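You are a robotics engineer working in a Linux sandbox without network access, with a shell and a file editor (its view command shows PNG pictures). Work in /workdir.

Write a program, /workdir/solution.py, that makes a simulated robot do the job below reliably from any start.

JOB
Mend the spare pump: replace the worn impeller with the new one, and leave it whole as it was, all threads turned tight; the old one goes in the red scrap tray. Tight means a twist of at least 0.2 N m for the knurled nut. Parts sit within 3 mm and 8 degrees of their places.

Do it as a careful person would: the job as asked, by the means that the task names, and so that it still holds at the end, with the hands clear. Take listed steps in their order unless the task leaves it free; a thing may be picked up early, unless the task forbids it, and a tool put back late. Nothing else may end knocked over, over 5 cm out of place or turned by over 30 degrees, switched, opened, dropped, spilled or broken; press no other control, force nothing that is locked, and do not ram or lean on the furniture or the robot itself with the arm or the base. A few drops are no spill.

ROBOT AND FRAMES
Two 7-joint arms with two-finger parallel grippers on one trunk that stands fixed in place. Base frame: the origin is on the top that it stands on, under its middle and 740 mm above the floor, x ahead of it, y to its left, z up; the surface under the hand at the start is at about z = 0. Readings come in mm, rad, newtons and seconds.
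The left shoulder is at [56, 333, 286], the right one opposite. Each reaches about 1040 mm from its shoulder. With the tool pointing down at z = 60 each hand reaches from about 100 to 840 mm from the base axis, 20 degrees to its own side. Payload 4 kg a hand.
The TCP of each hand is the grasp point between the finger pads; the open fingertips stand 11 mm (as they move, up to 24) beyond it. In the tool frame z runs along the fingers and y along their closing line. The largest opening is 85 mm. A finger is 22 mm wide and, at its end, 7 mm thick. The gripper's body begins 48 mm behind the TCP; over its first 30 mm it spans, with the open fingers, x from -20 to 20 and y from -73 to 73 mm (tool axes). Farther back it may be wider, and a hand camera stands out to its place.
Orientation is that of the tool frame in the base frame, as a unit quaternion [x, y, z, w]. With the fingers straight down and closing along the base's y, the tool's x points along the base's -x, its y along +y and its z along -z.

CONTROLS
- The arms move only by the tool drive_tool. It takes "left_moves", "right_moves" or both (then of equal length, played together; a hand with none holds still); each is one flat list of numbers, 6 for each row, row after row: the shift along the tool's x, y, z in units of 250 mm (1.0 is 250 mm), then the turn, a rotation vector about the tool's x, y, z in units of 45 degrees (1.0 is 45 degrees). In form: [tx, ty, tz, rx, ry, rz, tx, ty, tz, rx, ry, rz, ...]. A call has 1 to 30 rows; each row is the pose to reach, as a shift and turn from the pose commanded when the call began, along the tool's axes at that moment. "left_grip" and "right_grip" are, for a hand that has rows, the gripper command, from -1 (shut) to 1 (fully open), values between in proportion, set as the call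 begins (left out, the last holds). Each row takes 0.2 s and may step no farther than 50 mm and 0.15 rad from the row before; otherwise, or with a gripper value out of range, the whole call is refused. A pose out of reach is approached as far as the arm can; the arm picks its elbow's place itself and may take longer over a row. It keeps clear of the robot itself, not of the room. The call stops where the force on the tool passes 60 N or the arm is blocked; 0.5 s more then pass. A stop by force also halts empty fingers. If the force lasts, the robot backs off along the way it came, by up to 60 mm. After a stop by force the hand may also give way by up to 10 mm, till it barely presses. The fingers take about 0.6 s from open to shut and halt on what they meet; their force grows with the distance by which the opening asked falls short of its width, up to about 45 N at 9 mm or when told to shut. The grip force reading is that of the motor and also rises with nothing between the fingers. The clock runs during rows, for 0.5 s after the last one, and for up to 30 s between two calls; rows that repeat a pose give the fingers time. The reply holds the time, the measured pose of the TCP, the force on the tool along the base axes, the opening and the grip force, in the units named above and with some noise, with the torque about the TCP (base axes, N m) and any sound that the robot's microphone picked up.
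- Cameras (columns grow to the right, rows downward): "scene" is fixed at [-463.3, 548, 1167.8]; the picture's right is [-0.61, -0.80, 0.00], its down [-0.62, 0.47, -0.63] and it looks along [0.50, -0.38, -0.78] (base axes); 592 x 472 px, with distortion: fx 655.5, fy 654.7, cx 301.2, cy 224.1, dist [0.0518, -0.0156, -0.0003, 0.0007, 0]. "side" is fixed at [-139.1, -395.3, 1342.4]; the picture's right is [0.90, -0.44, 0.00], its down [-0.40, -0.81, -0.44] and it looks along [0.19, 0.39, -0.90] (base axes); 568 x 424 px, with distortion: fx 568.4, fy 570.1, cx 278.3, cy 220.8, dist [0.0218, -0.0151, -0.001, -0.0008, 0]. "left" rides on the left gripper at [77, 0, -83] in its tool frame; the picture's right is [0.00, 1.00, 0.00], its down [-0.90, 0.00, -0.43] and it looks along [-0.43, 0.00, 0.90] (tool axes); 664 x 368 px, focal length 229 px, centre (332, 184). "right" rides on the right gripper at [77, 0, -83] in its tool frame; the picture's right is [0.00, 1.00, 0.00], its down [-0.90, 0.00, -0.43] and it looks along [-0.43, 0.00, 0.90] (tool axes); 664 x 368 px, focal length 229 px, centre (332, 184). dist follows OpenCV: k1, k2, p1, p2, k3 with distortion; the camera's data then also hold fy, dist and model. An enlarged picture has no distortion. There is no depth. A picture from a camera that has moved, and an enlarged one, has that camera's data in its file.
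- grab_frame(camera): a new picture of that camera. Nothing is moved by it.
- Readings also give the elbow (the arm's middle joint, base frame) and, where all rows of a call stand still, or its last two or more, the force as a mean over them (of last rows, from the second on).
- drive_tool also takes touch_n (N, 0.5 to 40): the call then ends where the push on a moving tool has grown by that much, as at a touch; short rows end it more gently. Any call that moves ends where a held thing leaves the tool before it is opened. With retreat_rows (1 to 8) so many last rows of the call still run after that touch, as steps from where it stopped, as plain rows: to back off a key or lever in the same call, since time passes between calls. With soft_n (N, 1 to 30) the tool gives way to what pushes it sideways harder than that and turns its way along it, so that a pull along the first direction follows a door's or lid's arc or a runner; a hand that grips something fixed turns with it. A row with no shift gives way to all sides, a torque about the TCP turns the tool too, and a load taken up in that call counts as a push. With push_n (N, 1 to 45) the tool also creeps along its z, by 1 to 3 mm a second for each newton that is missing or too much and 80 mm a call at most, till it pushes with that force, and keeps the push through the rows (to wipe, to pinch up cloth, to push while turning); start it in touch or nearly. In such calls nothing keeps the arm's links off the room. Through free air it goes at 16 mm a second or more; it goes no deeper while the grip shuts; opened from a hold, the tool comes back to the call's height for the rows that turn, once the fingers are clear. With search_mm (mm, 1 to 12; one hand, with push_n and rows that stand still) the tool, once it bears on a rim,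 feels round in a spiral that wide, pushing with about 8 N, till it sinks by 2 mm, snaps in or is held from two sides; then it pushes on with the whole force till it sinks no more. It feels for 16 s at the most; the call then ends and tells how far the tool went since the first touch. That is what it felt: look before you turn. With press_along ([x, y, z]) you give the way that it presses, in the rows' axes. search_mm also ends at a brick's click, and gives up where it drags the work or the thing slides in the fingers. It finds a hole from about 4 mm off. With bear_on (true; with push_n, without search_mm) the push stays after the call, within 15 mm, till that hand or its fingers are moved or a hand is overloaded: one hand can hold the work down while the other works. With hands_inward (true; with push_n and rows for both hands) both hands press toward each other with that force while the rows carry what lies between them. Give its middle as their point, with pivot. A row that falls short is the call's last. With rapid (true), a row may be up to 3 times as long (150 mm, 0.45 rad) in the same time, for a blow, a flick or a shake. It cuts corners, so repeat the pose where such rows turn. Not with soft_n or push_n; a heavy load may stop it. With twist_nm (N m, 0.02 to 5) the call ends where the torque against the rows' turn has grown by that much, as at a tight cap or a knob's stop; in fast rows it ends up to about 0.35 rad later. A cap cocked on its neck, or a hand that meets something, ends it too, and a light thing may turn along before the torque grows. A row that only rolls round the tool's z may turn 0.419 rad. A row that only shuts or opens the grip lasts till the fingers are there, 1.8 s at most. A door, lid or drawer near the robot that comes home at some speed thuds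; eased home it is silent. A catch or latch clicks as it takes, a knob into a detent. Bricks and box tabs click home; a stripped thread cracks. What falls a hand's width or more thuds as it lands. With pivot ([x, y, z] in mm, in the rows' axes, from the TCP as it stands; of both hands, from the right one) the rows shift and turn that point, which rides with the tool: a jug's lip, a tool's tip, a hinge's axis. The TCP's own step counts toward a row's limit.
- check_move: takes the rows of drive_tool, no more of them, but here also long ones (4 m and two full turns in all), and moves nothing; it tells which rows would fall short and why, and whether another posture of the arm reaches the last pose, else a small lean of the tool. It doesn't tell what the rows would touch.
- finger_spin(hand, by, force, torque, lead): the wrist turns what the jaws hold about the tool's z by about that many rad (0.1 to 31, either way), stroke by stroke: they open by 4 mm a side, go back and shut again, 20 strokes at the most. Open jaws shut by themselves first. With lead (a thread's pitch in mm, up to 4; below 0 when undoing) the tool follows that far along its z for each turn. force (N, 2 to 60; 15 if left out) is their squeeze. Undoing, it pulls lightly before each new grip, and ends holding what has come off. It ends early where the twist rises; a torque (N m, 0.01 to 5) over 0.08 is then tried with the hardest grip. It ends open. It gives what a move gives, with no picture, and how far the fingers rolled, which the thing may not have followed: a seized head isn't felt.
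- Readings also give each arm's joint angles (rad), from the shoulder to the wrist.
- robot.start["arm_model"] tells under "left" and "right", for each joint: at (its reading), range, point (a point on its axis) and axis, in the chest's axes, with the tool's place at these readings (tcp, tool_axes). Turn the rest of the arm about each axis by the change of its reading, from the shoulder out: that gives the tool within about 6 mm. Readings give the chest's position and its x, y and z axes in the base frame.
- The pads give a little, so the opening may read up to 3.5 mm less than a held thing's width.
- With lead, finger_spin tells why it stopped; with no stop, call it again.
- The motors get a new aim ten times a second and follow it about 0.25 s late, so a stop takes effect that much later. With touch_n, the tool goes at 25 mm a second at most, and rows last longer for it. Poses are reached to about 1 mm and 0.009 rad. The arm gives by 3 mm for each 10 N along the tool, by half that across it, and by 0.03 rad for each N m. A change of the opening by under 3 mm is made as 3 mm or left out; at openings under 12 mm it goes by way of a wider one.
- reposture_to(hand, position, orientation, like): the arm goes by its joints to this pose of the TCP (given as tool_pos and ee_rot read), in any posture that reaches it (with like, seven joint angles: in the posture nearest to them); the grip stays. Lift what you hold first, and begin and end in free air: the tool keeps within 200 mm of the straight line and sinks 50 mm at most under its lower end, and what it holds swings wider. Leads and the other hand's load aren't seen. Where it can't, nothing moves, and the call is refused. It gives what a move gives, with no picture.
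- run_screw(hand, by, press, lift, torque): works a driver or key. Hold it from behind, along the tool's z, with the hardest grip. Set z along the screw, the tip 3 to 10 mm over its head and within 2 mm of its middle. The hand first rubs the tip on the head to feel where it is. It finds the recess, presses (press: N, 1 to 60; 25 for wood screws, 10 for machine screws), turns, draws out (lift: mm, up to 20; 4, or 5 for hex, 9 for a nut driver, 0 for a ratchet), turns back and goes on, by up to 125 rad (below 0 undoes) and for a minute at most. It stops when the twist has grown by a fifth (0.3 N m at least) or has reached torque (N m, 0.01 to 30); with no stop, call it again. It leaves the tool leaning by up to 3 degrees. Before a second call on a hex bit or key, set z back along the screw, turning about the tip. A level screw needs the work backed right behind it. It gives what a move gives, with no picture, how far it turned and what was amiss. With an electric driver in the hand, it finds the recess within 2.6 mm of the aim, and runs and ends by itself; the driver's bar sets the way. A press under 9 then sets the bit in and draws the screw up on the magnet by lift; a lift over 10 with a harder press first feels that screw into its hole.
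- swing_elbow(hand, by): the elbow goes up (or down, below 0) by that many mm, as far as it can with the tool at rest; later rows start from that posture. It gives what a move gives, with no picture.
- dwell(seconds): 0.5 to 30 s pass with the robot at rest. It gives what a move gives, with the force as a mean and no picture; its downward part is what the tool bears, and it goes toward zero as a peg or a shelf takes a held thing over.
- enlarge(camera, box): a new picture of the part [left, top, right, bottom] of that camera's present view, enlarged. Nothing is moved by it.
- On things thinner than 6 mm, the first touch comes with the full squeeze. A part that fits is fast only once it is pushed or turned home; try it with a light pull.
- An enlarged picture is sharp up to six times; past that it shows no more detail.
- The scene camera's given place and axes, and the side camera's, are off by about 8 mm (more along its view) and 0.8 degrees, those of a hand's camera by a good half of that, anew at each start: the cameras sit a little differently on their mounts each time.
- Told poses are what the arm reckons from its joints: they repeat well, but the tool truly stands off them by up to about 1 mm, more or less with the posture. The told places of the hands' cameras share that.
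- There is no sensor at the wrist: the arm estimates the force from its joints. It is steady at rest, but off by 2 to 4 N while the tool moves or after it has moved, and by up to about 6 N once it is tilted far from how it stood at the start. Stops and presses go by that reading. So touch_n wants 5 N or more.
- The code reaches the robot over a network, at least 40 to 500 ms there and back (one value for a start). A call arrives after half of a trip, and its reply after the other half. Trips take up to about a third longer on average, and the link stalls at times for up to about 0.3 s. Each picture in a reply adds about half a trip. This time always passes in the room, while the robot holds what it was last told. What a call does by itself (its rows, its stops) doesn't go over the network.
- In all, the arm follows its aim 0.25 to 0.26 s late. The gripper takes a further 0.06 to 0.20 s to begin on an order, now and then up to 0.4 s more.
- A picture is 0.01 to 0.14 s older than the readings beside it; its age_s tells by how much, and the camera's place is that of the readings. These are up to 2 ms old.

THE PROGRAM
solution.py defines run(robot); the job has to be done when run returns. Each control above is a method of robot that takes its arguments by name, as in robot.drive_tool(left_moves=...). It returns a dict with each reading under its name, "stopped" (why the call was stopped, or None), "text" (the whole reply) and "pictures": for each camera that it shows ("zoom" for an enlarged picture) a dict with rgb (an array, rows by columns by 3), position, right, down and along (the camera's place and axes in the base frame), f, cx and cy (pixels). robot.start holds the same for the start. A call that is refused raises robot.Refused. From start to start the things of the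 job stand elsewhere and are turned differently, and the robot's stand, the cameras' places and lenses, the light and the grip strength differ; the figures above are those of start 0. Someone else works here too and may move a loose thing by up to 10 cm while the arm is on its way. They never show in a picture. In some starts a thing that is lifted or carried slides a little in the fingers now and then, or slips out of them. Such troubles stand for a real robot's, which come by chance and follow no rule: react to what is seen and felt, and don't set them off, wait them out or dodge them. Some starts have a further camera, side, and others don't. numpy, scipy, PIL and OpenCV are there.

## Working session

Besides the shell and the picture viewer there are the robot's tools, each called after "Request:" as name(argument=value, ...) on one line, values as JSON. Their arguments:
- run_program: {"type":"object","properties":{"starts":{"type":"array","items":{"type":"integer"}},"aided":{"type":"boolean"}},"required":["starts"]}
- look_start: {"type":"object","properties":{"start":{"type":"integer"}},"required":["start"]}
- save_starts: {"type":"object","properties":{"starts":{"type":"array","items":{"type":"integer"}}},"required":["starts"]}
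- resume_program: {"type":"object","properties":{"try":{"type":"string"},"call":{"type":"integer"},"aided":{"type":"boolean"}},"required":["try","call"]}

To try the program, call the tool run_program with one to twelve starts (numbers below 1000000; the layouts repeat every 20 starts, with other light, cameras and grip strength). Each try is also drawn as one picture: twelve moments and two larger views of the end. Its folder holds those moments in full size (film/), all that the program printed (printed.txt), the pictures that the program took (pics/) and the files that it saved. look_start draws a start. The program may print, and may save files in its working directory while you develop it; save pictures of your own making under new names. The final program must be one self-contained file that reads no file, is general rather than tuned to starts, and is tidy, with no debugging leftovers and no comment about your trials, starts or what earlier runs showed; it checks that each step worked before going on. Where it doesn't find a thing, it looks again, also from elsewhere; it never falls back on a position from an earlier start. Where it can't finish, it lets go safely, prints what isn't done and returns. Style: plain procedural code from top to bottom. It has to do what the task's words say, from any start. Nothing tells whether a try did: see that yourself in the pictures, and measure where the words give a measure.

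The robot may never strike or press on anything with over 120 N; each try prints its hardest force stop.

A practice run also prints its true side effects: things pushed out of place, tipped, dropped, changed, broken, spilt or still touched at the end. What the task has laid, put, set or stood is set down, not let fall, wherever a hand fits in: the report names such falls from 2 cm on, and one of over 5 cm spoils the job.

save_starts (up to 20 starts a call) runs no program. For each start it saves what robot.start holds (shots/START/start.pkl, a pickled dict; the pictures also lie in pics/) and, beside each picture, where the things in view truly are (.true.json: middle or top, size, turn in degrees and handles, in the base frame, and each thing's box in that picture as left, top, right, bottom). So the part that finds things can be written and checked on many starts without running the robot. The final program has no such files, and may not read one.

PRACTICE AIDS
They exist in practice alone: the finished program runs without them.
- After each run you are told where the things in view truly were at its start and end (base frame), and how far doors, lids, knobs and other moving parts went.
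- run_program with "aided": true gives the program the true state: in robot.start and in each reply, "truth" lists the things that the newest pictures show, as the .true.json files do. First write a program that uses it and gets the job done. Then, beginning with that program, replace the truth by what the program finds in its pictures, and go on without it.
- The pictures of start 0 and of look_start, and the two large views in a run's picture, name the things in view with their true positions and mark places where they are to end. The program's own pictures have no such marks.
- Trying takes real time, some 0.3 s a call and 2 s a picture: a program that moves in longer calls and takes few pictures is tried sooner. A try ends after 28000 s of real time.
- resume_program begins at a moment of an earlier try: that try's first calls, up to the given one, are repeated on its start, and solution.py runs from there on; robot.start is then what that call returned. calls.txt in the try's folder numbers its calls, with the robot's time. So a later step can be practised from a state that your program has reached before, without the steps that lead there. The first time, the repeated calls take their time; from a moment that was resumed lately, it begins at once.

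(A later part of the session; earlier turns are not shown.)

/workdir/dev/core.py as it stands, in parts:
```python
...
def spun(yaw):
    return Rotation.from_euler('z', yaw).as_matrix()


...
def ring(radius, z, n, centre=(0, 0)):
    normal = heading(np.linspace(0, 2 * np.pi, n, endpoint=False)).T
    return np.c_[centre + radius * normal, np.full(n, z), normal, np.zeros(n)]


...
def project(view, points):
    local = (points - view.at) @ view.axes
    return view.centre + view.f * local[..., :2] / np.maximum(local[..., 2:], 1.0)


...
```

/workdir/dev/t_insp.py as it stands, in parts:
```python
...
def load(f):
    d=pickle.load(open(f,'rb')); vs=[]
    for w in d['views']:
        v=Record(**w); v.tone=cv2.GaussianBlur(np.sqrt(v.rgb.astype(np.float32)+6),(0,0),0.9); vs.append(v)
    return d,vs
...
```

Request:
run_program(starts=[130,131,142,147,149,141], aided=true)

```text
start 130: the program ran to its end; ended at 4902 s after 1400 calls; force stops 0; side effects: pump nut2 on the floor; picture: runs/034_start130/film.png
truly, at the start (base frame, mm): new impeller middle [199.0, 274.0, 13.0], turned 133.0 degrees; wear plate middle [210.0, 50.0, 53.0], turned -90.0 degrees; pump cover middle [200.0, 50.0, 66.0], turned -90.0 degrees; knurled nut middle [237.0, 3.0, 63.0], turned -90.0 degrees; knurled nut middle [237.0, 97.0, 63.0], turned -90.0 degrees; knurled nut middle [156.0, 50.0, 63.0], turned -90.0 degrees; worn impeller middle [210.0, 50.0, 45.0], turned -90.0 degrees; red scrap tray top [190.0, -220.0, 4.0], turned -90.0 degrees; leaflet middle [499.0, 160.0, 133.0], turned -90.0 degrees; scrap tray middle [190.0, -220.0, 15.0], turned -90.0 degrees; parts box middle [560.0, 490.0, 58.0], turned -85.0 degrees
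truly, at the end (base frame, mm): new impeller middle [199.0, 274.0, 13.0], turned 133.0 degrees; wear plate middle [144.0, 179.0, 9.0], turned 106.0 degrees; pump cover middle [285.0, -149.0, 32.0], turned 119.0 degrees; knurled nut middle [389.0, 174.0, 8.0], turned -149.0 degrees; knurled nut middle [237.0, 103.0, 17.0], turned -15.0 degrees; knurled nut middle [256.0, 211.0, -727.0], turned 6.0 degrees; worn impeller middle [144.0, -87.0, 13.0], turned 144.0 degrees; red scrap tray top [190.0, -220.0, 4.0], turned -90.0 degrees
FAIL the knurled nut is nowhere to be seen
FAIL the knurled nut is nowhere to be seen
FAIL the pump cover is nowhere to be seen
Not done: open the pump; scrap the worn impeller; put in the new impeller; put back the wear plate and the cover; tighten the nuts
calls 1371 clock 4902.0

start 131: the program ran to its end; ended at 3715 s after 1109 calls; force stops 0; side effects: pump nut2 on the floor; picture: runs/034_start131/film.png
truly, at the start (base frame, mm): new impeller middle [318.0, 496.0, 13.0], turned -111.0 degrees; wear plate middle [210.0, 250.0, 53.0], turned -90.0 degrees; pump cover middle [200.0, 250.0, 66.0], turned -90.0 degrees; knurled nut middle [237.0, 203.0, 63.0], turned -90.0 degrees; knurled nut middle [237.0, 297.0, 63.0], turned -90.0 degrees; knurled nut middle [156.0, 250.0, 63.0], turned -90.0 degrees; worn impeller middle [210.0, 250.0, 45.0], turned -90.0 degrees; red scrap tray top [190.0, -20.0, 4.0], turned -90.0 degrees; leaflet middle [543.0, 247.0, 133.0], turned -91.0 degrees; scrap tray middle [190.0, -20.0, 15.0], turned -90.0 degrees; parts box middle [560.0, 690.0, 58.0], turned -85.0 degrees; thread tape middle [570.0, -230.0, 8.0], turned -90.0 degrees
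truly, at the end (base frame, mm): new impeller middle [318.0, 496.0, 13.0], turned -111.0 degrees; wear plate middle [143.0, 93.0, 9.0], turned 54.0 degrees; pump cover middle [292.0, 85.0, 18.0], turned 65.0 degrees; knurled nut middle [306.0, 114.0, 8.0], turned -176.0 degrees; knurled nut middle [270.0, 211.0, 12.0], turned 11.0 degrees; knurled nut middle [-1079.0, 747.0, -727.0], turned -24.0 degrees; worn impeller middle [222.0, 156.0, 15.0], turned 164.0 degrees; red scrap tray top [189.0, -21.0, 4.0], turned -90.0 degrees
FAIL the knurled nut is nowhere to be seen
FAIL the pump cover is nowhere to be seen
Not done: open the pump; scrap the worn impeller; put in the new impeller; put back the wear plate and the cover; tighten the nuts
calls 1083 clock 3714.5

start 142: the program ran to its end; ended at 2818 s after 955 calls; force stops 0; side effects: none; picture: runs/034_start142/film.png
truly, at the start (base frame, mm): new impeller middle [205.0, 99.0, 13.0], turned -63.0 degrees; wear plate middle [260.0, -200.0, 53.0], turned -90.0 degrees; pump cover middle [250.0, -200.0, 66.0], turned -90.0 degrees; knurled nut middle [287.0, -247.0, 63.0], turned -90.0 degrees; knurled nut middle [287.0, -153.0, 63.0], turned -90.0 degrees; knurled nut middle [206.0, -200.0, 63.0], turned -90.0 degrees; worn impeller middle [260.0, -200.0, 45.0], turned -90.0 degrees; red scrap tray top [240.0, -470.0, 4.0], turned -90.0 degrees; scrap tray middle [240.0, -470.0, 15.0], turned -90.0 degrees; leaflet middle [568.0, -263.0, 133.0], turned -100.0 degrees; parts box middle [610.0, 240.0, 58.0], turned -85.0 degrees
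truly, at the end (base frame, mm): new impeller middle [205.0, 99.0, 13.0], turned -63.0 degrees; wear plate middle [392.0, -57.0, 9.0], turned -74.0 degrees; pump cover middle [244.0, -44.0, 18.0], turned -62.0 degrees; knurled nut middle [223.0, -388.0, 8.0], turned 94.0 degrees; knurled nut middle [154.0, -94.0, 8.0], turned 120.0 degrees; knurled nut middle [397.0, 42.0, 8.0], turned 105.0 degrees; worn impeller middle [125.0, -188.0, 13.0], turned 159.0 degrees; red scrap tray top [240.0, -470.0, 4.0], turned -90.0 degrees
Not done: open the pump; scrap the worn impeller; put in the new impeller; put back the wear plate and the cover; tighten the nuts
calls 952 clock 2817.6

start 147: the program ran to its end; ended at 2949 s after 898 calls; force stops 0; side effects: pump nut0 on the floor; pump worn was dropped, not set down; picture: runs/034_start147/film.png
truly, at the start (base frame, mm): new impeller middle [567.0, 372.0, 13.0], turned -170.0 degrees; wear plate middle [290.0, 134.0, 53.0], turned -135.0 degrees; pump cover middle [283.0, 141.0, 66.0], turned -135.0 degrees; knurled nut middle [276.0, 82.0, 63.0], turned -135.0 degrees; knurled nut middle [342.0, 148.0, 63.0], turned -135.0 degrees; knurled nut middle [252.0, 173.0, 63.0], turned -135.0 degrees; worn impeller middle [290.0, 134.0, 45.0], turned -135.0 degrees; red scrap tray top [209.0, 260.0, 4.0], turned 135.0 degrees; leaflet middle [512.0, -48.0, 133.0], turned -128.0 degrees; scrap tray middle [209.0, 260.0, 15.0], turned 135.0 degrees
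truly, at the end (base frame, mm): new impeller middle [567.0, 372.0, 13.0], turned -170.0 degrees; wear plate middle [383.0, 217.0, 9.0], turned 77.0 degrees; pump cover middle [213.0, 13.0, 18.0], turned -42.0 degrees; knurled nut middle [619.0, -1769.0, -727.0], turned -67.0 degrees; knurled nut middle [168.0, -182.0, 8.0], turned -175.0 degrees; knurled nut middle [313.0, 199.0, 12.0], turned 28.0 degrees; worn impeller middle [332.0, 241.0, 15.0], turned -126.0 degrees; red scrap tray top [208.0, 264.0, 4.0], turned 136.0 degrees
FAIL the knurled nut is nowhere to be seen
Not done: open the pump; scrap the worn impeller; put in the new impeller; put back the wear plate and the cover; tighten the nuts
calls 889 clock 2949.0

start 149: the program ran to its end; ended at 3398 s after 1106 calls; force stops 0; side effects: pump worn was dropped, not set down; picture: runs/034_start149/film.png
truly, at the start (base frame, mm): new impeller middle [296.0, 102.0, 13.0], turned 48.0 degrees; wear plate middle [325.0, -170.0, 53.0], turned -45.0 degrees; pump cover middle [318.0, -177.0, 66.0], turned -45.0 degrees; knurled nut middle [377.0, -184.0, 63.0], turned -45.0 degrees; knurled nut middle [311.0, -117.0, 63.0], turned -45.0 degrees; knurled nut middle [287.0, -208.0, 63.0], turned -45.0 degrees; worn impeller middle [325.0, -170.0, 45.0], turned -45.0 degrees; red scrap tray top [502.0, -375.0, 4.0], turned -45.0 degrees; leaflet middle [573.0, -28.0, 133.0], turned -55.0 degrees; scrap tray middle [502.0, -375.0, 15.0], turned -45.0 degrees
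truly, at the end (base frame, mm): new impeller middle [296.0, 102.0, 13.0], turned 48.0 degrees; wear plate middle [477.0, -263.0, 9.0], turned -27.0 degrees; pump cover middle [202.0, -52.0, 18.0], turned -81.0 degrees; knurled nut middle [154.0, 183.0, 8.0], turned -82.0 degrees; knurled nut middle [294.0, -385.0, 8.0], turned -75.0 degrees; knurled nut middle [167.0, -396.0, 8.0], turned -87.0 degrees; worn impeller middle [383.0, -312.0, 13.0], turned -35.0 degrees; red scrap tray top [502.0, -375.0, 4.0], turned -45.0 degrees; parts box middle [262.0, 389.0, 58.0], turned -40.0 degrees
FAIL the knurled nut lies tipped where no hand can turn it up
FAIL the knurled nut is nowhere to be seen
Not done: open the pump; scrap the worn impeller; put in the new impeller; put back the wear plate and the cover; tighten the nuts
calls 1096 clock 3398.1

start 141: the program ran to its end; ended at 4012 s after 1335 calls; force stops 0; side effects: pump worn was dropped, not set down; picture: runs/034_start141/film.png
truly, at the start (base frame, mm): new impeller middle [51.0, 122.0, 13.0], turned -166.0 degrees; wear plate middle [160.0, 200.0, 53.0], turned -90.0 degrees; pump cover middle [150.0, 200.0, 66.0], turned -90.0 degrees; knurled nut middle [187.0, 153.0, 63.0], turned -90.0 degrees; knurled nut middle [187.0, 247.0, 63.0], turned -90.0 degrees; knurled nut middle [106.0, 200.0, 63.0], turned -90.0 degrees; worn impeller middle [160.0, 200.0, 45.0], turned -90.0 degrees; red scrap tray top [140.0, -70.0, 4.0], turned -90.0 degrees; parts box middle [510.0, 640.0, 58.0], turned -85.0 degrees; leaflet middle [462.0, 185.0, 133.0], turned -81.0 degrees; scrap tray middle [140.0, -70.0, 15.0], turned -90.0 degrees
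truly, at the end (base frame, mm): new impeller middle [51.0, 122.0, 13.0], turned -166.0 degrees; wear plate middle [461.0, -183.0, 9.0], turned 55.0 degrees; pump cover middle [318.0, -137.0, 18.0], turned 84.0 degrees; knurled nut middle [354.0, -281.0, 8.0], turned 179.0 degrees; knurled nut middle [269.0, 74.0, 8.0], turned -144.0 degrees; knurled nut middle [301.0, -27.0, 8.0], turned -67.0 degrees; worn impeller middle [161.0, 73.0, 13.0], turned -104.0 degrees; red scrap tray top [140.0, -70.0, 4.0], turned -90.0 degrees
Not done: open the pump; scrap the worn impeller; put in the new impeller; put back the wear plate and the cover; tighten the nuts
calls 1324 clock 4011.5
```

```bash
cd /workdir; python3 dev/drops.py '034_*' | cut -c1-200
```

```text
034_start130 FAIL the knurled nut is nowhere to be seen
   150 nut FAIL None
   434 nut FAIL None
   679 nut .77@387,171,4:0/180
   721 cover FAIL None
   921 plate .77@176,156,2:0/4
   948 plate .81@193,206,0:178/180 .76@144,180,2:0/0
   1052 impeller .54@131,9,0:11/8 .56@145,-89,0:0/0
   1306 impeller .56@217,42,34:23/29
034_start131 FAIL the knurled nut is nowhere to be seen
   147 nut .51@267,208,4:0/0
   278 nut FAIL None
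   544 nut .71@245,101,2:92/90 .73@306,115,0:0/0
   629 cover .74@250,141,4:0/2
   655 cover FAIL None
   876 plate .80@157,126,2:0/0
   904 plate .70@201,224,48:11/15 .77@142,94,2:0/0
   1006 impeller .53@220,163,2:0/6
   1048 impeller
034_start141 Not done: open the pump; scrap the worn impeller; put in the new impel
   171 nut .68@195,190,56:92/90 miss .62@194,193,56:92/90 miss .64@194,193,56:92/90 .57@247,106,2:92/90 .75@268,58,0:40/40 .75@263,62,0:0/0
   490 nut .77@284,-19,0:0/0
   523 nut .54@248,45,0:92/90 .65@299,-8,0:92/90 .71@299,-18,0:40/40 .65@294,-112,0:178/180 .79@300,-28,0:0/0
   795 nut .64@182,60,0:178/180 .74@451,-185,2:40/40 .77@354,-281,0:0/0
   924 cover .63@192,141,24:23/26 .73@312,-139,0:0/0
   1019 cover .72@208,80,0:11/10 .71@308,-136,0:0/0
   1105 plate .76@158,75,2:0/0
   1131 plate .80@359,6,0:178/180 .81@461,-183,2:0/0
   1266 impeller .58@160,82,0:0/0
   1296 impeller
034_start142 Not done: open the pump; scrap the worn impeller; put in the new impel
   165 nut .65@301,-66,0:178/180 .76@153,-93,0:0/0
   317 nut .65@280,-43,0:178/180 .75@395,43,0:0/0
   448 nut .77@221,-387,0:0/0
   489 cover .64@251,-187,50:11/16 .76@258,-37,0:0/0
   562 cover .73@221,-107,0:34/33 .76@251,-38,0:0/0
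   645 plate .63@326,-115,2:178/166 .75@322,81,2:0/0
   733 plate .76@309,-71,2:11/12 .77@391,-56,2:0/0
   819 impeller .51@163,-198,2:0/5
   854 impeller .58@174,-204,0:178/180 .70@139,-194,0:143/139
034_start147 FAIL the knurled nut is nowhere to be seen
   169 nut .62@387,335,0:178/180 .69@168,-184,0:0/0
   311 nut .66@314,198,4:0/0
   407 nut FAIL None
   619 cover .72@195,36,2:0/2
   646 cover .71@220,19,0:0/0
   688 plate .82@297,222,2:23/24 .79@395,230,2:0/0
   755 plate .79@383,217,2:0/0
   801 impeller .53@305,168,48:0/0
   854 impeller
034_start149 FAIL the knurled nut lies tipped where no hand can turn it up
   169 nut .67@309,-372,0:178/180 .69@292,-385,0:178/180 FAIL None
   319 nut FAIL None
   581 nut .62@144,62,0:178/180 .64@145,88,0:178/180 .74@153,181,0:0/0
   736 cover .73@226,-121,2:11/12 .72@210,-57,0:0/0
   799 cover .65@223,-139,4:23/29 .70@211,-52,0:0/0
   878 plate .81@411,-243,0:178/180 .76@598,-454,2:0/0
   960 plate .73@475,-264,2:0/0
   1005 impeller .59@379,-304,0:0/0
   1031 impeller .52@336,-201,48:0/0
   1076 impeller
```

```bash
cd /workdir; for s in 130 131 141 142 147 149; do grep -h -A12 "DROP knurled\|DROP pump cover" runs/034_start$s/log.txt | grep -h "DROP\|inspect" | cut -c1-150 | awk -v s=$s '/DROP/{printf "\n%s %s %s d=%s", s, $1,$5,$NF; n=0} /inspect/{if(n++==0){i=index($0,"true"); printf "  %s", substr($0,i,45)}}'; done; echo; grep -h "slipped out" -B1 runs/03[13]_*/log.txt runs/026_*/log.txt | grep "left the tool" | cut -c1-90
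```

```text
130 149 nut d=76  true [237.0 103.0 0.0 75.0] 90 9s
130 433 nut d=75  true [237.0 3.0 56.0 0.0] 0 8s
130 678 nut d=138  true [389.0 174.0 0.0 -59.0] 180 9s
130 720 cover d=92  true [276.3 -153.8 -21.0 -151.0] 136 19s
131 146 nut d=75  true [269.0 207.0 4.0 102.0] 0 7s
131 277 nut d=54  true [269.0 207.0 4.0 102.0] 0 9s
131 543 nut d=101  true [245.0 102.0 -4.0 105.0] 90 9s
131 628 cover d=96  true [250.3 141.0 0.0 88.0] 2 19s
131 654 cover d=84  true [282.9 89.2 0.0 155.0] 180 20s
141 170 nut d=51  true [194.0 191.0 53.0 151.0] 90 9s
141 522 nut d=50  true [248.0 46.0 -3.0 -104.0] 90 8s
141 794 nut d=98  true [182.0 60.0 0.0 -156.0] 180 10s
141 923 cover d=63  true [189.1 147.1 10.0 126.0] 26 20s
141 1018 cover d=132  true [210.7 80.8 -4.0 -55.0] 10 20s
142 164 nut d=71  true [302.0 -67.0 0.0 -95.0] 180 8s
142 316 nut d=145  true [281.0 -44.0 0.0 -30.0] 180 8s
142 447 nut d=17  true [223.0 -388.0 0.0 -176.0] 0 7s
142 488 cover d=30  true [254.0 -190.6 41.0 26.0] 16 17s
142 561 cover d=56  true [227.1 -115.2 -21.0 -113.0] 33 19s
147 168 nut d=104  true [386.0 335.0 0.0 33.0] 180 8s
147 310 nut d=76  true [313.0 199.0 4.0 118.0] 0 9s
147 406 nut d=33  true [313.0 199.0 4.0 118.0] 0 9s
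147 618 cover d=129  true [194.9 38.4 -1.0 -9.0] 2 19s
147 645 cover d=126  true [219.7 20.4 0.0 48.0] 0 19s
149 168 nut d=71  true [377.0 -184.0 56.0 45.0] 0 9s
149 318 nut d=48  true [377.0 -184.0 56.0 45.0] 0 8s
149 580 nut d=125  true [145.0 64.0 0.0 110.0] 180 9s
149 735 cover d=38  true [229.8 -121.3 -8.0 10.0] 12 19s
149 798 cover d=24  true [228.7 -139.4 -5.0 159.0] 29 19s
 486  983.4     . l drive [   0.0    0.0 -111.0    0.0]  -> [283.8 -60.0 137.5] y94.3 F [ 
 343  816.5     . l repos   -> [226.4 -61.1 146.9] y113.1 F [-1.1 -0.7 -0.6] T0.05 w0.0 j-
 324  632.9    . r repos   -> [ 410.3 -265.1  137.6] y-169.6 F [1.3 0.0 1.3] T-0.20 w0.0 j
 260  582.1    . l repos   -> [262.3  97.3 134.5] y103.4 F [ 1.0 -1.6 -0.8] T0.08 w0.0 j-0
 382  718.7      . l drive [-2.4 -0.8 90.4  0.0] {'touch_n': 10} -> [ 327.8 -206.8   77.8]
 548 1221.7     . r drive [   0.0    0.0 -111.0    0.0]  -> [143.6  82.1 138.5] y-101.4 F 
 583 1371.0      . r drive [ -22.1    0.0 -109.0    0.0]  -> [126.1  88.5 138.1] y-99.0 F 
 369  738.9    . r repos   -> [226.0 102.6 140.9] y-109.0 F [ 0.9 -0.7  0.0] T0.17 w0.0 j-
 395  719.4    . r repos   -> [145.0 192.4 138.9] y-125.2 F [1.9 1.1 0.9] T0.06 w0.0 j0.0/
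 336  657.0    . l repos   -> [446.7 -23.8 345.5] y98.9 F [-0.4 -1.0 -0.5] T-0.22 w0.0 j-0
 226  490.2    . l repos   -> [205.9   1.1 130.4] y104.0 F [0.5 2.0 0.1] T0.03 w0.0 j-0.5/
 146  354.9    . l repos   -> [158.3 -89.7 131.7] y102.0 F [1.0 1.5 0.0] T0.13 w0.0 j-0.2/
```

```bash
cd /workdir/dev; cat > t_motor.py <<'E'
from t_insp import *
import glob
fs=[f for f in sorted(glob.glob('/workdir/runs/034_start142/insp_*.pkl')) if len(pickle.load(open(f,'rb'))['heights'])>10]
d,vs=load(fs[-1]); pump=d['pump']; print(fs[-1],pump)
import json
run='/workdir/runs/034_start142/pics/'
rows=[]
for v in vs:
    im=v.rgb.copy(); k=1
    def line(pts,c):
        P=np.array(pts,float)@spun(pump[3]).T+[*pump[:2],0]
        cv2.polylines(im,[project(v,P).round().astype(np.int32)],False,c,1)
    for x in (75,120,170):
        a=np.linspace(0,2*np.pi,30); line(np.c_[np.full(30,x),33*np.cos(a),38+33*np.sin(a)],(255,255,0))
    line([[-70,-68,4],[190,-68,4],[190,68,4],[-70,68,4],[-70,-68,4]],(255,0,255))
    line(ring(67,48,30)[:,:3],(0,255,0))
    rows.append(im)
cv2.imwrite('/workdir/view/s.png',np.vstack(rows)[...,::-1])
E
python3 t_motor.py
```

```text
/workdir/runs/034_start142/insp_0844.pkl [ 258.4 -199.2    0.    -0. ]
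```

View /workdir/view/s.png

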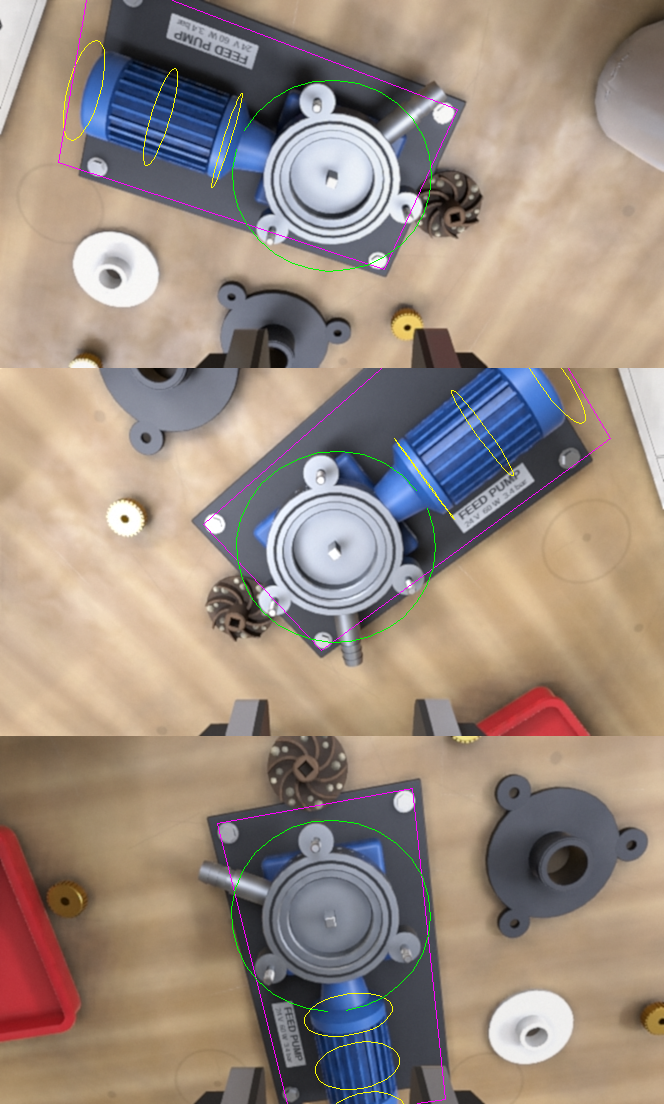

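```bash
cd /workdir; ls; ls dev; wc -l dev/core.py; cp dev/core.py dev/core_v8.py; sed -n 1,330p dev/core.py
```

```text
dev
pics
runs
shots
solution.py
start0
view
L
base.py
brief.py
col.pkl
core.py
core_v1.py
core_v2.py
core_v3.py
core_v4.py
core_v5.py
core_v6.py
core_v7.py
drops.py
dump.py
ed.py
edit1.py
edit2.py
edit3.py
edit4.py
edit5.py
edit6.py
hooks.py
kin.py
mk.sh
mounts.pkl
replay.py
scores.pkl
sheet.py
showmap.py
showmap2.py
solution_018.py
strokes.py
t_att.py
t_att2.py
t_best.py
t_brass.py
t_cal.py
t_col.py
t_col2.py
t_col3.py
t_dbg.py
t_find.py
t_insp.py
t_lane.py
t_map.py
t_motor.py
t_nutgeo.py
t_rect.py
t_refit.py
t_score.py
t_score2.py
t_score3.py
t_slide.py
t_tilts.py
t_top.py
t_vane.py
t_way.py
tab.py
twists.py
vis.py
x_drop.py
x_load.py
x_many.py
x_rec.py
x_survey.py
x_tip.py
x_tip1.py
1392 dev/core.py
"""Mend the spare pump: open it, swap the worn impeller for the new one, close it, tighten the nuts.

All things are found with the hand cameras, by fitting their edges to enlarged pictures.
Lengths are in mm and angles in rad. A pose is [x, y, z of the thing's underside, yaw].
"""
from contextlib import suppress
from functools import cache
from itertools import product
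from operator import itemgetter
from types import SimpleNamespace as Record

import cv2
import numpy as np
from scipy.ndimage import binary_dilation, binary_opening, distance_transform_edt, label
from scipy.optimize import least_squares
from scipy.spatial.transform import Rotation

UPPER_ARM, FOREARM, WRIST_TO_TCP, SHOULDER_Z = 420.8, 314.3, 309.5, 285.8
FINGERTIP = 24.0        # how far the nearly shut fingers reach beyond the TCP
CARRY_Z = 138.0         # TCP height at which a held part clears the pump
HIGH_Z = 345.0          # TCP height at which it clears everything on the bench
LEANS = (0.0, -0.17, 0.17, -0.35, 0.35)
STUD_RADIUS, STUD_ANGLES = 54.0, np.radians([60, 180, 300])
PITCH = 1.0
THREAD = 6.0            # a nut's travel from the thread's start to its seat
TIGHT = 0.25            # N m; the job asks for 0.2
TIP_LEAN = -0.2         # of the hand that grips a tipped part
LEAST_LEAN, MOST_LEAN = -0.65, 1.28     # at which the camera and the wrist still clear the bench
TRAY_FLOOR = 4.0
GOOD_FIT = 0.35         # edge agreement that confirms a thing at its expected place
SURE_FIT = 0.55         # and that tells it from other things anywhere
NO_MATCH = (0.0, None, None)
FAR_LIMIT = 320.0       # beyond this, from the pump along its motor, the bench's back wall is near
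CELL = 4.0              # of the bench map
# Colours: the least and the most lightness, redness and yellowness against the bench top.
GREY = (-1.2, -0.25, -0.38), (-0.4, -0.12, -0.2)
WHITE = (0.15, -0.25, -0.35), (0.8, -0.08, -0.12)
BROWN = (-1.2, -0.06, -0.14), (-0.5, 0.1, 0.05)
BRASS = (-1.3, -0.15, 0.2), (0.4, 0.3, 1.0)
FIRST_STATIONS = [(330, 220), (330, -220), (250, 0), (230, 380), (230, -380)]


class Trouble(Exception):
    """A step can't be done."""


class Barred(Trouble):
    """The hand has no room at a place."""


class Lost(Trouble):
    """A part has slipped out of the fingers or is not where it should be."""


# ---------------------------------------------------------------- geometry

def wrap(angle, period=2 * np.pi):
    return (angle + period / 2) % period - period / 2


def spun(yaw):
    return Rotation.from_euler('z', yaw).as_matrix()


def heading(angle):
    return np.array([np.cos(angle), np.sin(angle)])


def apart(points, point):
    """Level distance."""
    return np.linalg.norm(np.asarray(points)[..., :2] - np.asarray(point)[:2], axis=-1)


def grid(centre, n, step, z):
    line = np.arange(-n, n + 1) * step
    x, y = np.meshgrid(line + centre[0], line + centre[1], indexing='ij')
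    return np.dstack([x, y, np.full(x.shape, z)])


def placed(edges, pose):
    """Edge points are rows of a position and a level normal."""
    turn = spun(pose[3])
    return np.c_[edges[:, :3] @ turn.T + pose[:3], edges[:, 3:] @ turn.T]


def relative(points, pose):
    """Points in the axes of a pose."""
    return (np.asarray(points)[..., :2] - pose[:2]) @ spun(pose[3])[:2, :2]


def ring(radius, z, n, centre=(0, 0)):
    normal = heading(np.linspace(0, 2 * np.pi, n, endpoint=False)).T
    return np.c_[centre + radius * normal, np.full(n, z), normal, np.zeros(n)]


def square(half, z, n):
    side = np.array([[half, t * half, z, 1, 0, 0] for t in np.linspace(-0.75, 0.75, n)])
    return np.vstack([placed(side, [0, 0, 0, k * np.pi / 2]) for k in range(4)])


def at_studs(radius, z, n):
    return np.vstack([ring(radius, z, n, STUD_RADIUS * heading(a)) for a in STUD_ANGLES])


def stud_pose(pump, k):
    return np.array([*(pump[:2] + STUD_RADIUS * heading(pump[3] + STUD_ANGLES[k])), NUT.seat, 0])


# Shapes. edges: the sharp ones, as seen from above; solid: its cylinders (radius, from, to), the
# widest first; period: the turn after which it looks the same (0 if round); marks: the radius of
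# the edges that show its turn; step: of the search; hold: TCP height over its underside when
# gripped; seat and entry: its underside's height at home in the pump, and just clear of it;
# tilts: at which it may come to rest after a fall.
NUT = Record(edges=np.vstack([ring(13, 14.4, 44), ring(3.2, 15, 40)]),
             solid=[(12.7, 5.5, 15), (6.6, 0, 5.5)], bore=3.2, radius=13, height=15,
             tilt=0, tilts=(0, 0.73, np.pi / 2, np.pi),
             period=0, marks=0, step=0.4, hold=27, width=25.7, opening=38, seat=56, entry=71)
COVER = Record(edges=np.vstack([ring(46, 8, 60), ring(13.6, 36, 40), ring(17.6, 36, 20),
                                at_studs(11.5, 8, 16), at_studs(3.6, 8, 16)]),
               solid=[(46, 0, 8), (17.6, 8, 36)], bore=13.6, radius=66, height=36,
               tilt=0, tilts=(0, 0.2, 0.4, 0.6, 0.8, 1.0),
               period=2 * np.pi / 3, marks=54, step=1.0, hold=38, width=34.8, opening=52, seat=48, entry=72)
PLATE = Record(edges=np.vstack([ring(34, 2, 60), ring(9.1, 18, 40), ring(12.7, 18, 16)]),
               solid=[(34, 0, 2), (12.7, 2, 18)], bore=9.1, radius=34, height=18,
               tilt=0, tilts=(0, 0.2, 0.4, 0.6, 1.4, 2.7, np.pi),
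               period=0, marks=0, step=0.7, hold=29, width=25.6, opening=42, seat=44, entry=62)
IMPELLER = Record(edges=np.vstack([ring(27, 2, 44), ring(7.5, 25.5, 20), square(3.9, 26, 10)]),
                  solid=[(27, 0, 2), (7.8, 2, 26)], bore=4.4, radius=27, height=26,
                  tilt=0, tilts=(0, 0.2, 0.4, 0.6, 1.4, 1.85, 2.3, 2.45, np.pi),
                  period=np.pi / 2, marks=5, step=0.5, hold=37.5, width=15.8, opening=32, seat=32, entry=52)
PUMP = Record(edges=np.vstack([ring(46, 56, 30), ring(13.6, 84, 20), at_studs(12.7, 70.5, 20)]),
              radius=67, height=84, period=2 * np.pi / 3, marks=54, step=1.5,
              middle=(60, 0), half_size=(130, 68))
TRAY = Record(radius=96, middle=(0, 0), half_size=(75, 60))
MAP = grid((400, 0), 210, CELL, 0.0)[80:340]


def tipped(shape, tilt):
    """The shape tipped toward its x, with the point to grip over its pose: its neck or, if that
    is underneath, its rim. Its edges depend on the view."""
    by_rim = shape is not NUT and tilt > 1
    grasp, width = (1, 2 * shape.radius) if by_rim else (shape.height - 6, shape.width)
    turn = Rotation.from_euler('y', tilt).as_matrix()
    ends = np.vstack([ring(r, z - grasp, 24)[:, :3] for r, *span in shape.solid for z in span]) @ turn.T
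    lift = -ends[:, 2].min()
    changes = dict(edges=None, tilt=tilt, turn=turn, origin=[0, 0, lift] - grasp * turn[:, 2],
                   radius=apart(ends, (0, 0)).max(), height=np.ptp(ends[:, 2]), hold=max(lift, 8) + 17,
                   width=width, opening=shape.opening - shape.width + width, step=max(shape.step, 0.9),
                   period=0 if abs(np.sin(tilt)) < 0.01 else 2 * np.pi, marks=9)
    return Record(**{**vars(shape), **changes})


# ---------------------------------------------------------------- arm motion

def make_arm(robot, name):
    """p and R are the commanded pose of the TCP; mount corrects the camera's told place."""
    picture = robot.start['pictures'][name]
    foot = np.array(robot.start['arm_model'][name]['point'][0][:2])
    arm = Record(robot=robot, name=name, reply=robot.start, foot=foot, side=np.sign(foot[1]),
                 yaw=0.0, lean=0.0, parked=False, load=None, offset=None,
                 mount=np.zeros(6), pump=None, wood=None)
    resync(arm)
    arm.lens = Record(at=(picture['position'] - arm.p) @ arm.R, axes=arm.R.T @ camera_axes(picture),
                      f=picture['f'], centre=np.array([picture['cx'], picture['cy']]),
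                      size=np.array(picture['rgb'].shape[1::-1]))
    return arm


def reading(arm, key):
    return np.array(arm.reply[f'{arm.name}_{key}'], float)


def measured(arm):
    return reading(arm, 'tool_pos'), Rotation.from_quat(reading(arm, 'ee_rot')).as_matrix()


def measured_yaw(arm):
    across = measured(arm)[1][:, 1]
    return arm.yaw + wrap(np.arctan2(-across[0], across[1]) - arm.yaw)


def resync(arm):
    arm.p, arm.R = measured(arm)
    arm.yaw = measured_yaw(arm)


def tool_axes(yaw, lean=0.0):
    """Fingers down, the camera on the side of -heading(yaw), leaning about the closing line."""
    return spun(yaw) @ Rotation.from_euler('y', lean).as_matrix() @ np.diag([-1.0, 1.0, -1.0])


def bearing(arm, p):
    return np.arctan2(p[1] - arm.foot[1], p[0] - arm.foot[0])


def easy_yaw(arm, p):
    """The yaw with the wrist in the middle of its range."""
    return bearing(arm, p) + np.pi


def reach_limits(z, lean=0.0):
    """Least and greatest distance of the TCP from the arm's foot."""
    up = z + WRIST_TO_TCP * np.cos(lean) - SHOULDER_Z
    return np.sqrt(np.maximum(np.array([252.0, 718.0]) ** 2 - up ** 2, 0)) + WRIST_TO_TCP * np.sin(lean)


def reaches(arm, points, z, lean=0.0):
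    distance = apart(points, arm.foot)
    return (distance > max(reach_limits(z, lean)[0], 120)) & (distance < reach_limits(max(z, CARRY_Z), lean)[1])


def hop(arm, p, yaw, lean=0.0):
    """Go by the joints to a pose, with the elbow straight up."""
    out = apart(p, arm.foot) - WRIST_TO_TCP * np.sin(lean)
    up = p[2] + WRIST_TO_TCP * np.cos(lean) - SHOULDER_Z
    elbow = np.arccos(np.clip((out ** 2 + up ** 2 - UPPER_ARM ** 2 - FOREARM ** 2) / (2 * UPPER_ARM * FOREARM), -1, 1))
    shoulder = np.arctan2(out, up) - np.arctan2(FOREARM * np.sin(elbow), UPPER_ARM + FOREARM * np.cos(elbow))
    like = [-arm.side * bearing(arm, p), shoulder, 0, elbow, 0, np.pi - shoulder - elbow - lean,
            -arm.side * wrap(yaw - easy_yaw(arm, p))]
    p, R = np.array(p[:3], float), tool_axes(yaw, lean)
    try:
        arm.reply = arm.robot.reposture_to(hand=arm.name, position=p.tolist(), like=np.array(like).tolist(),
                                           orientation=Rotation.from_matrix(R).as_quat().tolist())
    except arm.robot.Refused as refusal:
        raise Barred(f'the {arm.name} arm has no way to go') from refusal
    arm.p, arm.R, arm.yaw, arm.lean, arm.parked = p, R, yaw, lean, False
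    if arm.reply['stopped']:
        resync(arm)
        check_load(arm)
        raise Trouble(f'the {arm.name} arm was stopped: {arm.reply["stopped"]}')


def in_reach(arm, p, z):
    """The point nearest to p at this height that the upright hand can go to."""
    least, most = reach_limits(z)
    distance = np.clip(apart(p, arm.foot), max(least + 5, 180), most)
    return np.array([*(arm.foot + distance * heading(bearing(arm, p))), z])


def way_points(arm, start, end, n):
    """The (position, yaw) pairs that divide the straight way between two such pairs into n parts."""
    turns = np.linspace(*[wrap(yaw - easy_yaw(arm, p)) for p, yaw in (start, end)], n + 1)
    points = [in_reach(arm, p, p[2]) for p in np.linspace(start[0], end[0], n + 1)]
    return [(p, easy_yaw(arm, p) + turn) for p, turn in zip(points, turns)][1:-1]


def glide(arm, p, yaw, lean):
    """Go to a pose in short hops, since a long one would swing out in an arc."""
    hops = int(abs(bearing(arm, p) - bearing(arm, arm.p)) / 0.6) + 1
    for stop in way_points(arm, (arm.p, arm.yaw), (p, yaw), hops) + [(p, yaw)]:
        hop(arm, *stop, lean)


def rows(shift, turn, n):
    return (np.arange(1, n + 1)[:, None] / n * np.r_[shift / 250, turn / (np.pi / 4)]).ravel().tolist()


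def can_move(arm, shift, turn=0.0):
    """Whether a shift (base axes) and a turn of the yaw are in reach."""
    moves = rows(np.array(shift) @ arm.R, np.array([0, 0, -turn]), 5)
    return 'every row is in reach' in arm.robot.check_move(**{f'{arm.name}_moves': moves})['text']


def drive(arm, shift, turn, n, **options):
    """Shift and turn in the tool's axes, in n rows. False if the move ended early."""
    arm.reply = arm.robot.drive_tool(**{f'{arm.name}_moves': rows(shift, turn, n)}, **options)
    arm.p, arm.R = arm.p + arm.R @ shift, arm.R @ Rotation.from_rotvec(turn).as_matrix()
    done = not arm.reply['stopped'] and not any('out of reach' in key for key in arm.reply)
    if not done or 'push_n' in options or np.linalg.norm(measured(arm)[0] - arm.p) > 3:
        resync(arm)
    check_load(arm)
    return done


def go(arm, p, yaw=None, step=45.0, **options):
    """Move along a straight line."""
    arm.yaw = arm.yaw if yaw is None else arm.yaw + wrap(yaw - arm.yaw)
    shift = (np.array(p[:3]) - arm.p) @ arm.R
    turn = Rotation.from_matrix(arm.R.T @ tool_axes(arm.yaw, arm.lean)).as_rotvec()
    n = max(min(np.linalg.norm(shift) / step, 29), np.linalg.norm(turn) / 0.14)
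    return drive(arm, shift, turn, int(n) + 1, **options)


def go_to_height(arm, z, **options):
    return go(arm, [*arm.p[:2], z], **options)


def settle(arm, p, within=0.4):
    """Move till the measured position is p, or something is touched."""
    for _ in range(4):
        miss = measured(arm)[0] - p[:3]
        if np.hypot(*miss[:2]) < within and abs(miss[2]) < 1.2:
            return
        arm.p = measured(arm)[0]
        if not go(arm, p, touch_n=10):
            return


def roll(arm, yaw, rise=0.0, **options):
    """Turn the upright tool to this yaw; returns how far it went."""
    start, turn = arm.yaw, yaw - arm.yaw
    arm.yaw += turn / 2
    if drive(arm, np.array([0, 0, -rise]), np.array([0, 0, -turn]), int(abs(turn) / 0.4) + 1, **options):
        arm.yaw = yaw
    return arm.yaw - start


def set_fingers(arm, width):
    arm.load = None
    drive(arm, np.zeros(3), np.zeros(3), 1, **{f'{arm.name}_grip': min(width / 42.5 - 1, 1.0)})


def holds(arm, part):
    """A tipped part may have been gripped askew, at any width."""
    width = reading(arm, 'grip_width')
    return width > 5 if part.shape.tilt else abs(width - part.shape.width) < 3


def check_load(arm):
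    part = arm.load
    if part and (not holds(arm, part) or 'left the' in (arm.reply['stopped'] or '')):
        arm.load = None
        part.pose[:3] = [*measured(arm)[0][:2], 0]
        raise Lost(f'the {part.name} slipped out of the fingers')


# ---------------------------------------------------------------- pictures

def camera_axes(picture):
    return np.array([picture['right'], picture['down'], picture['along']], float).T
```

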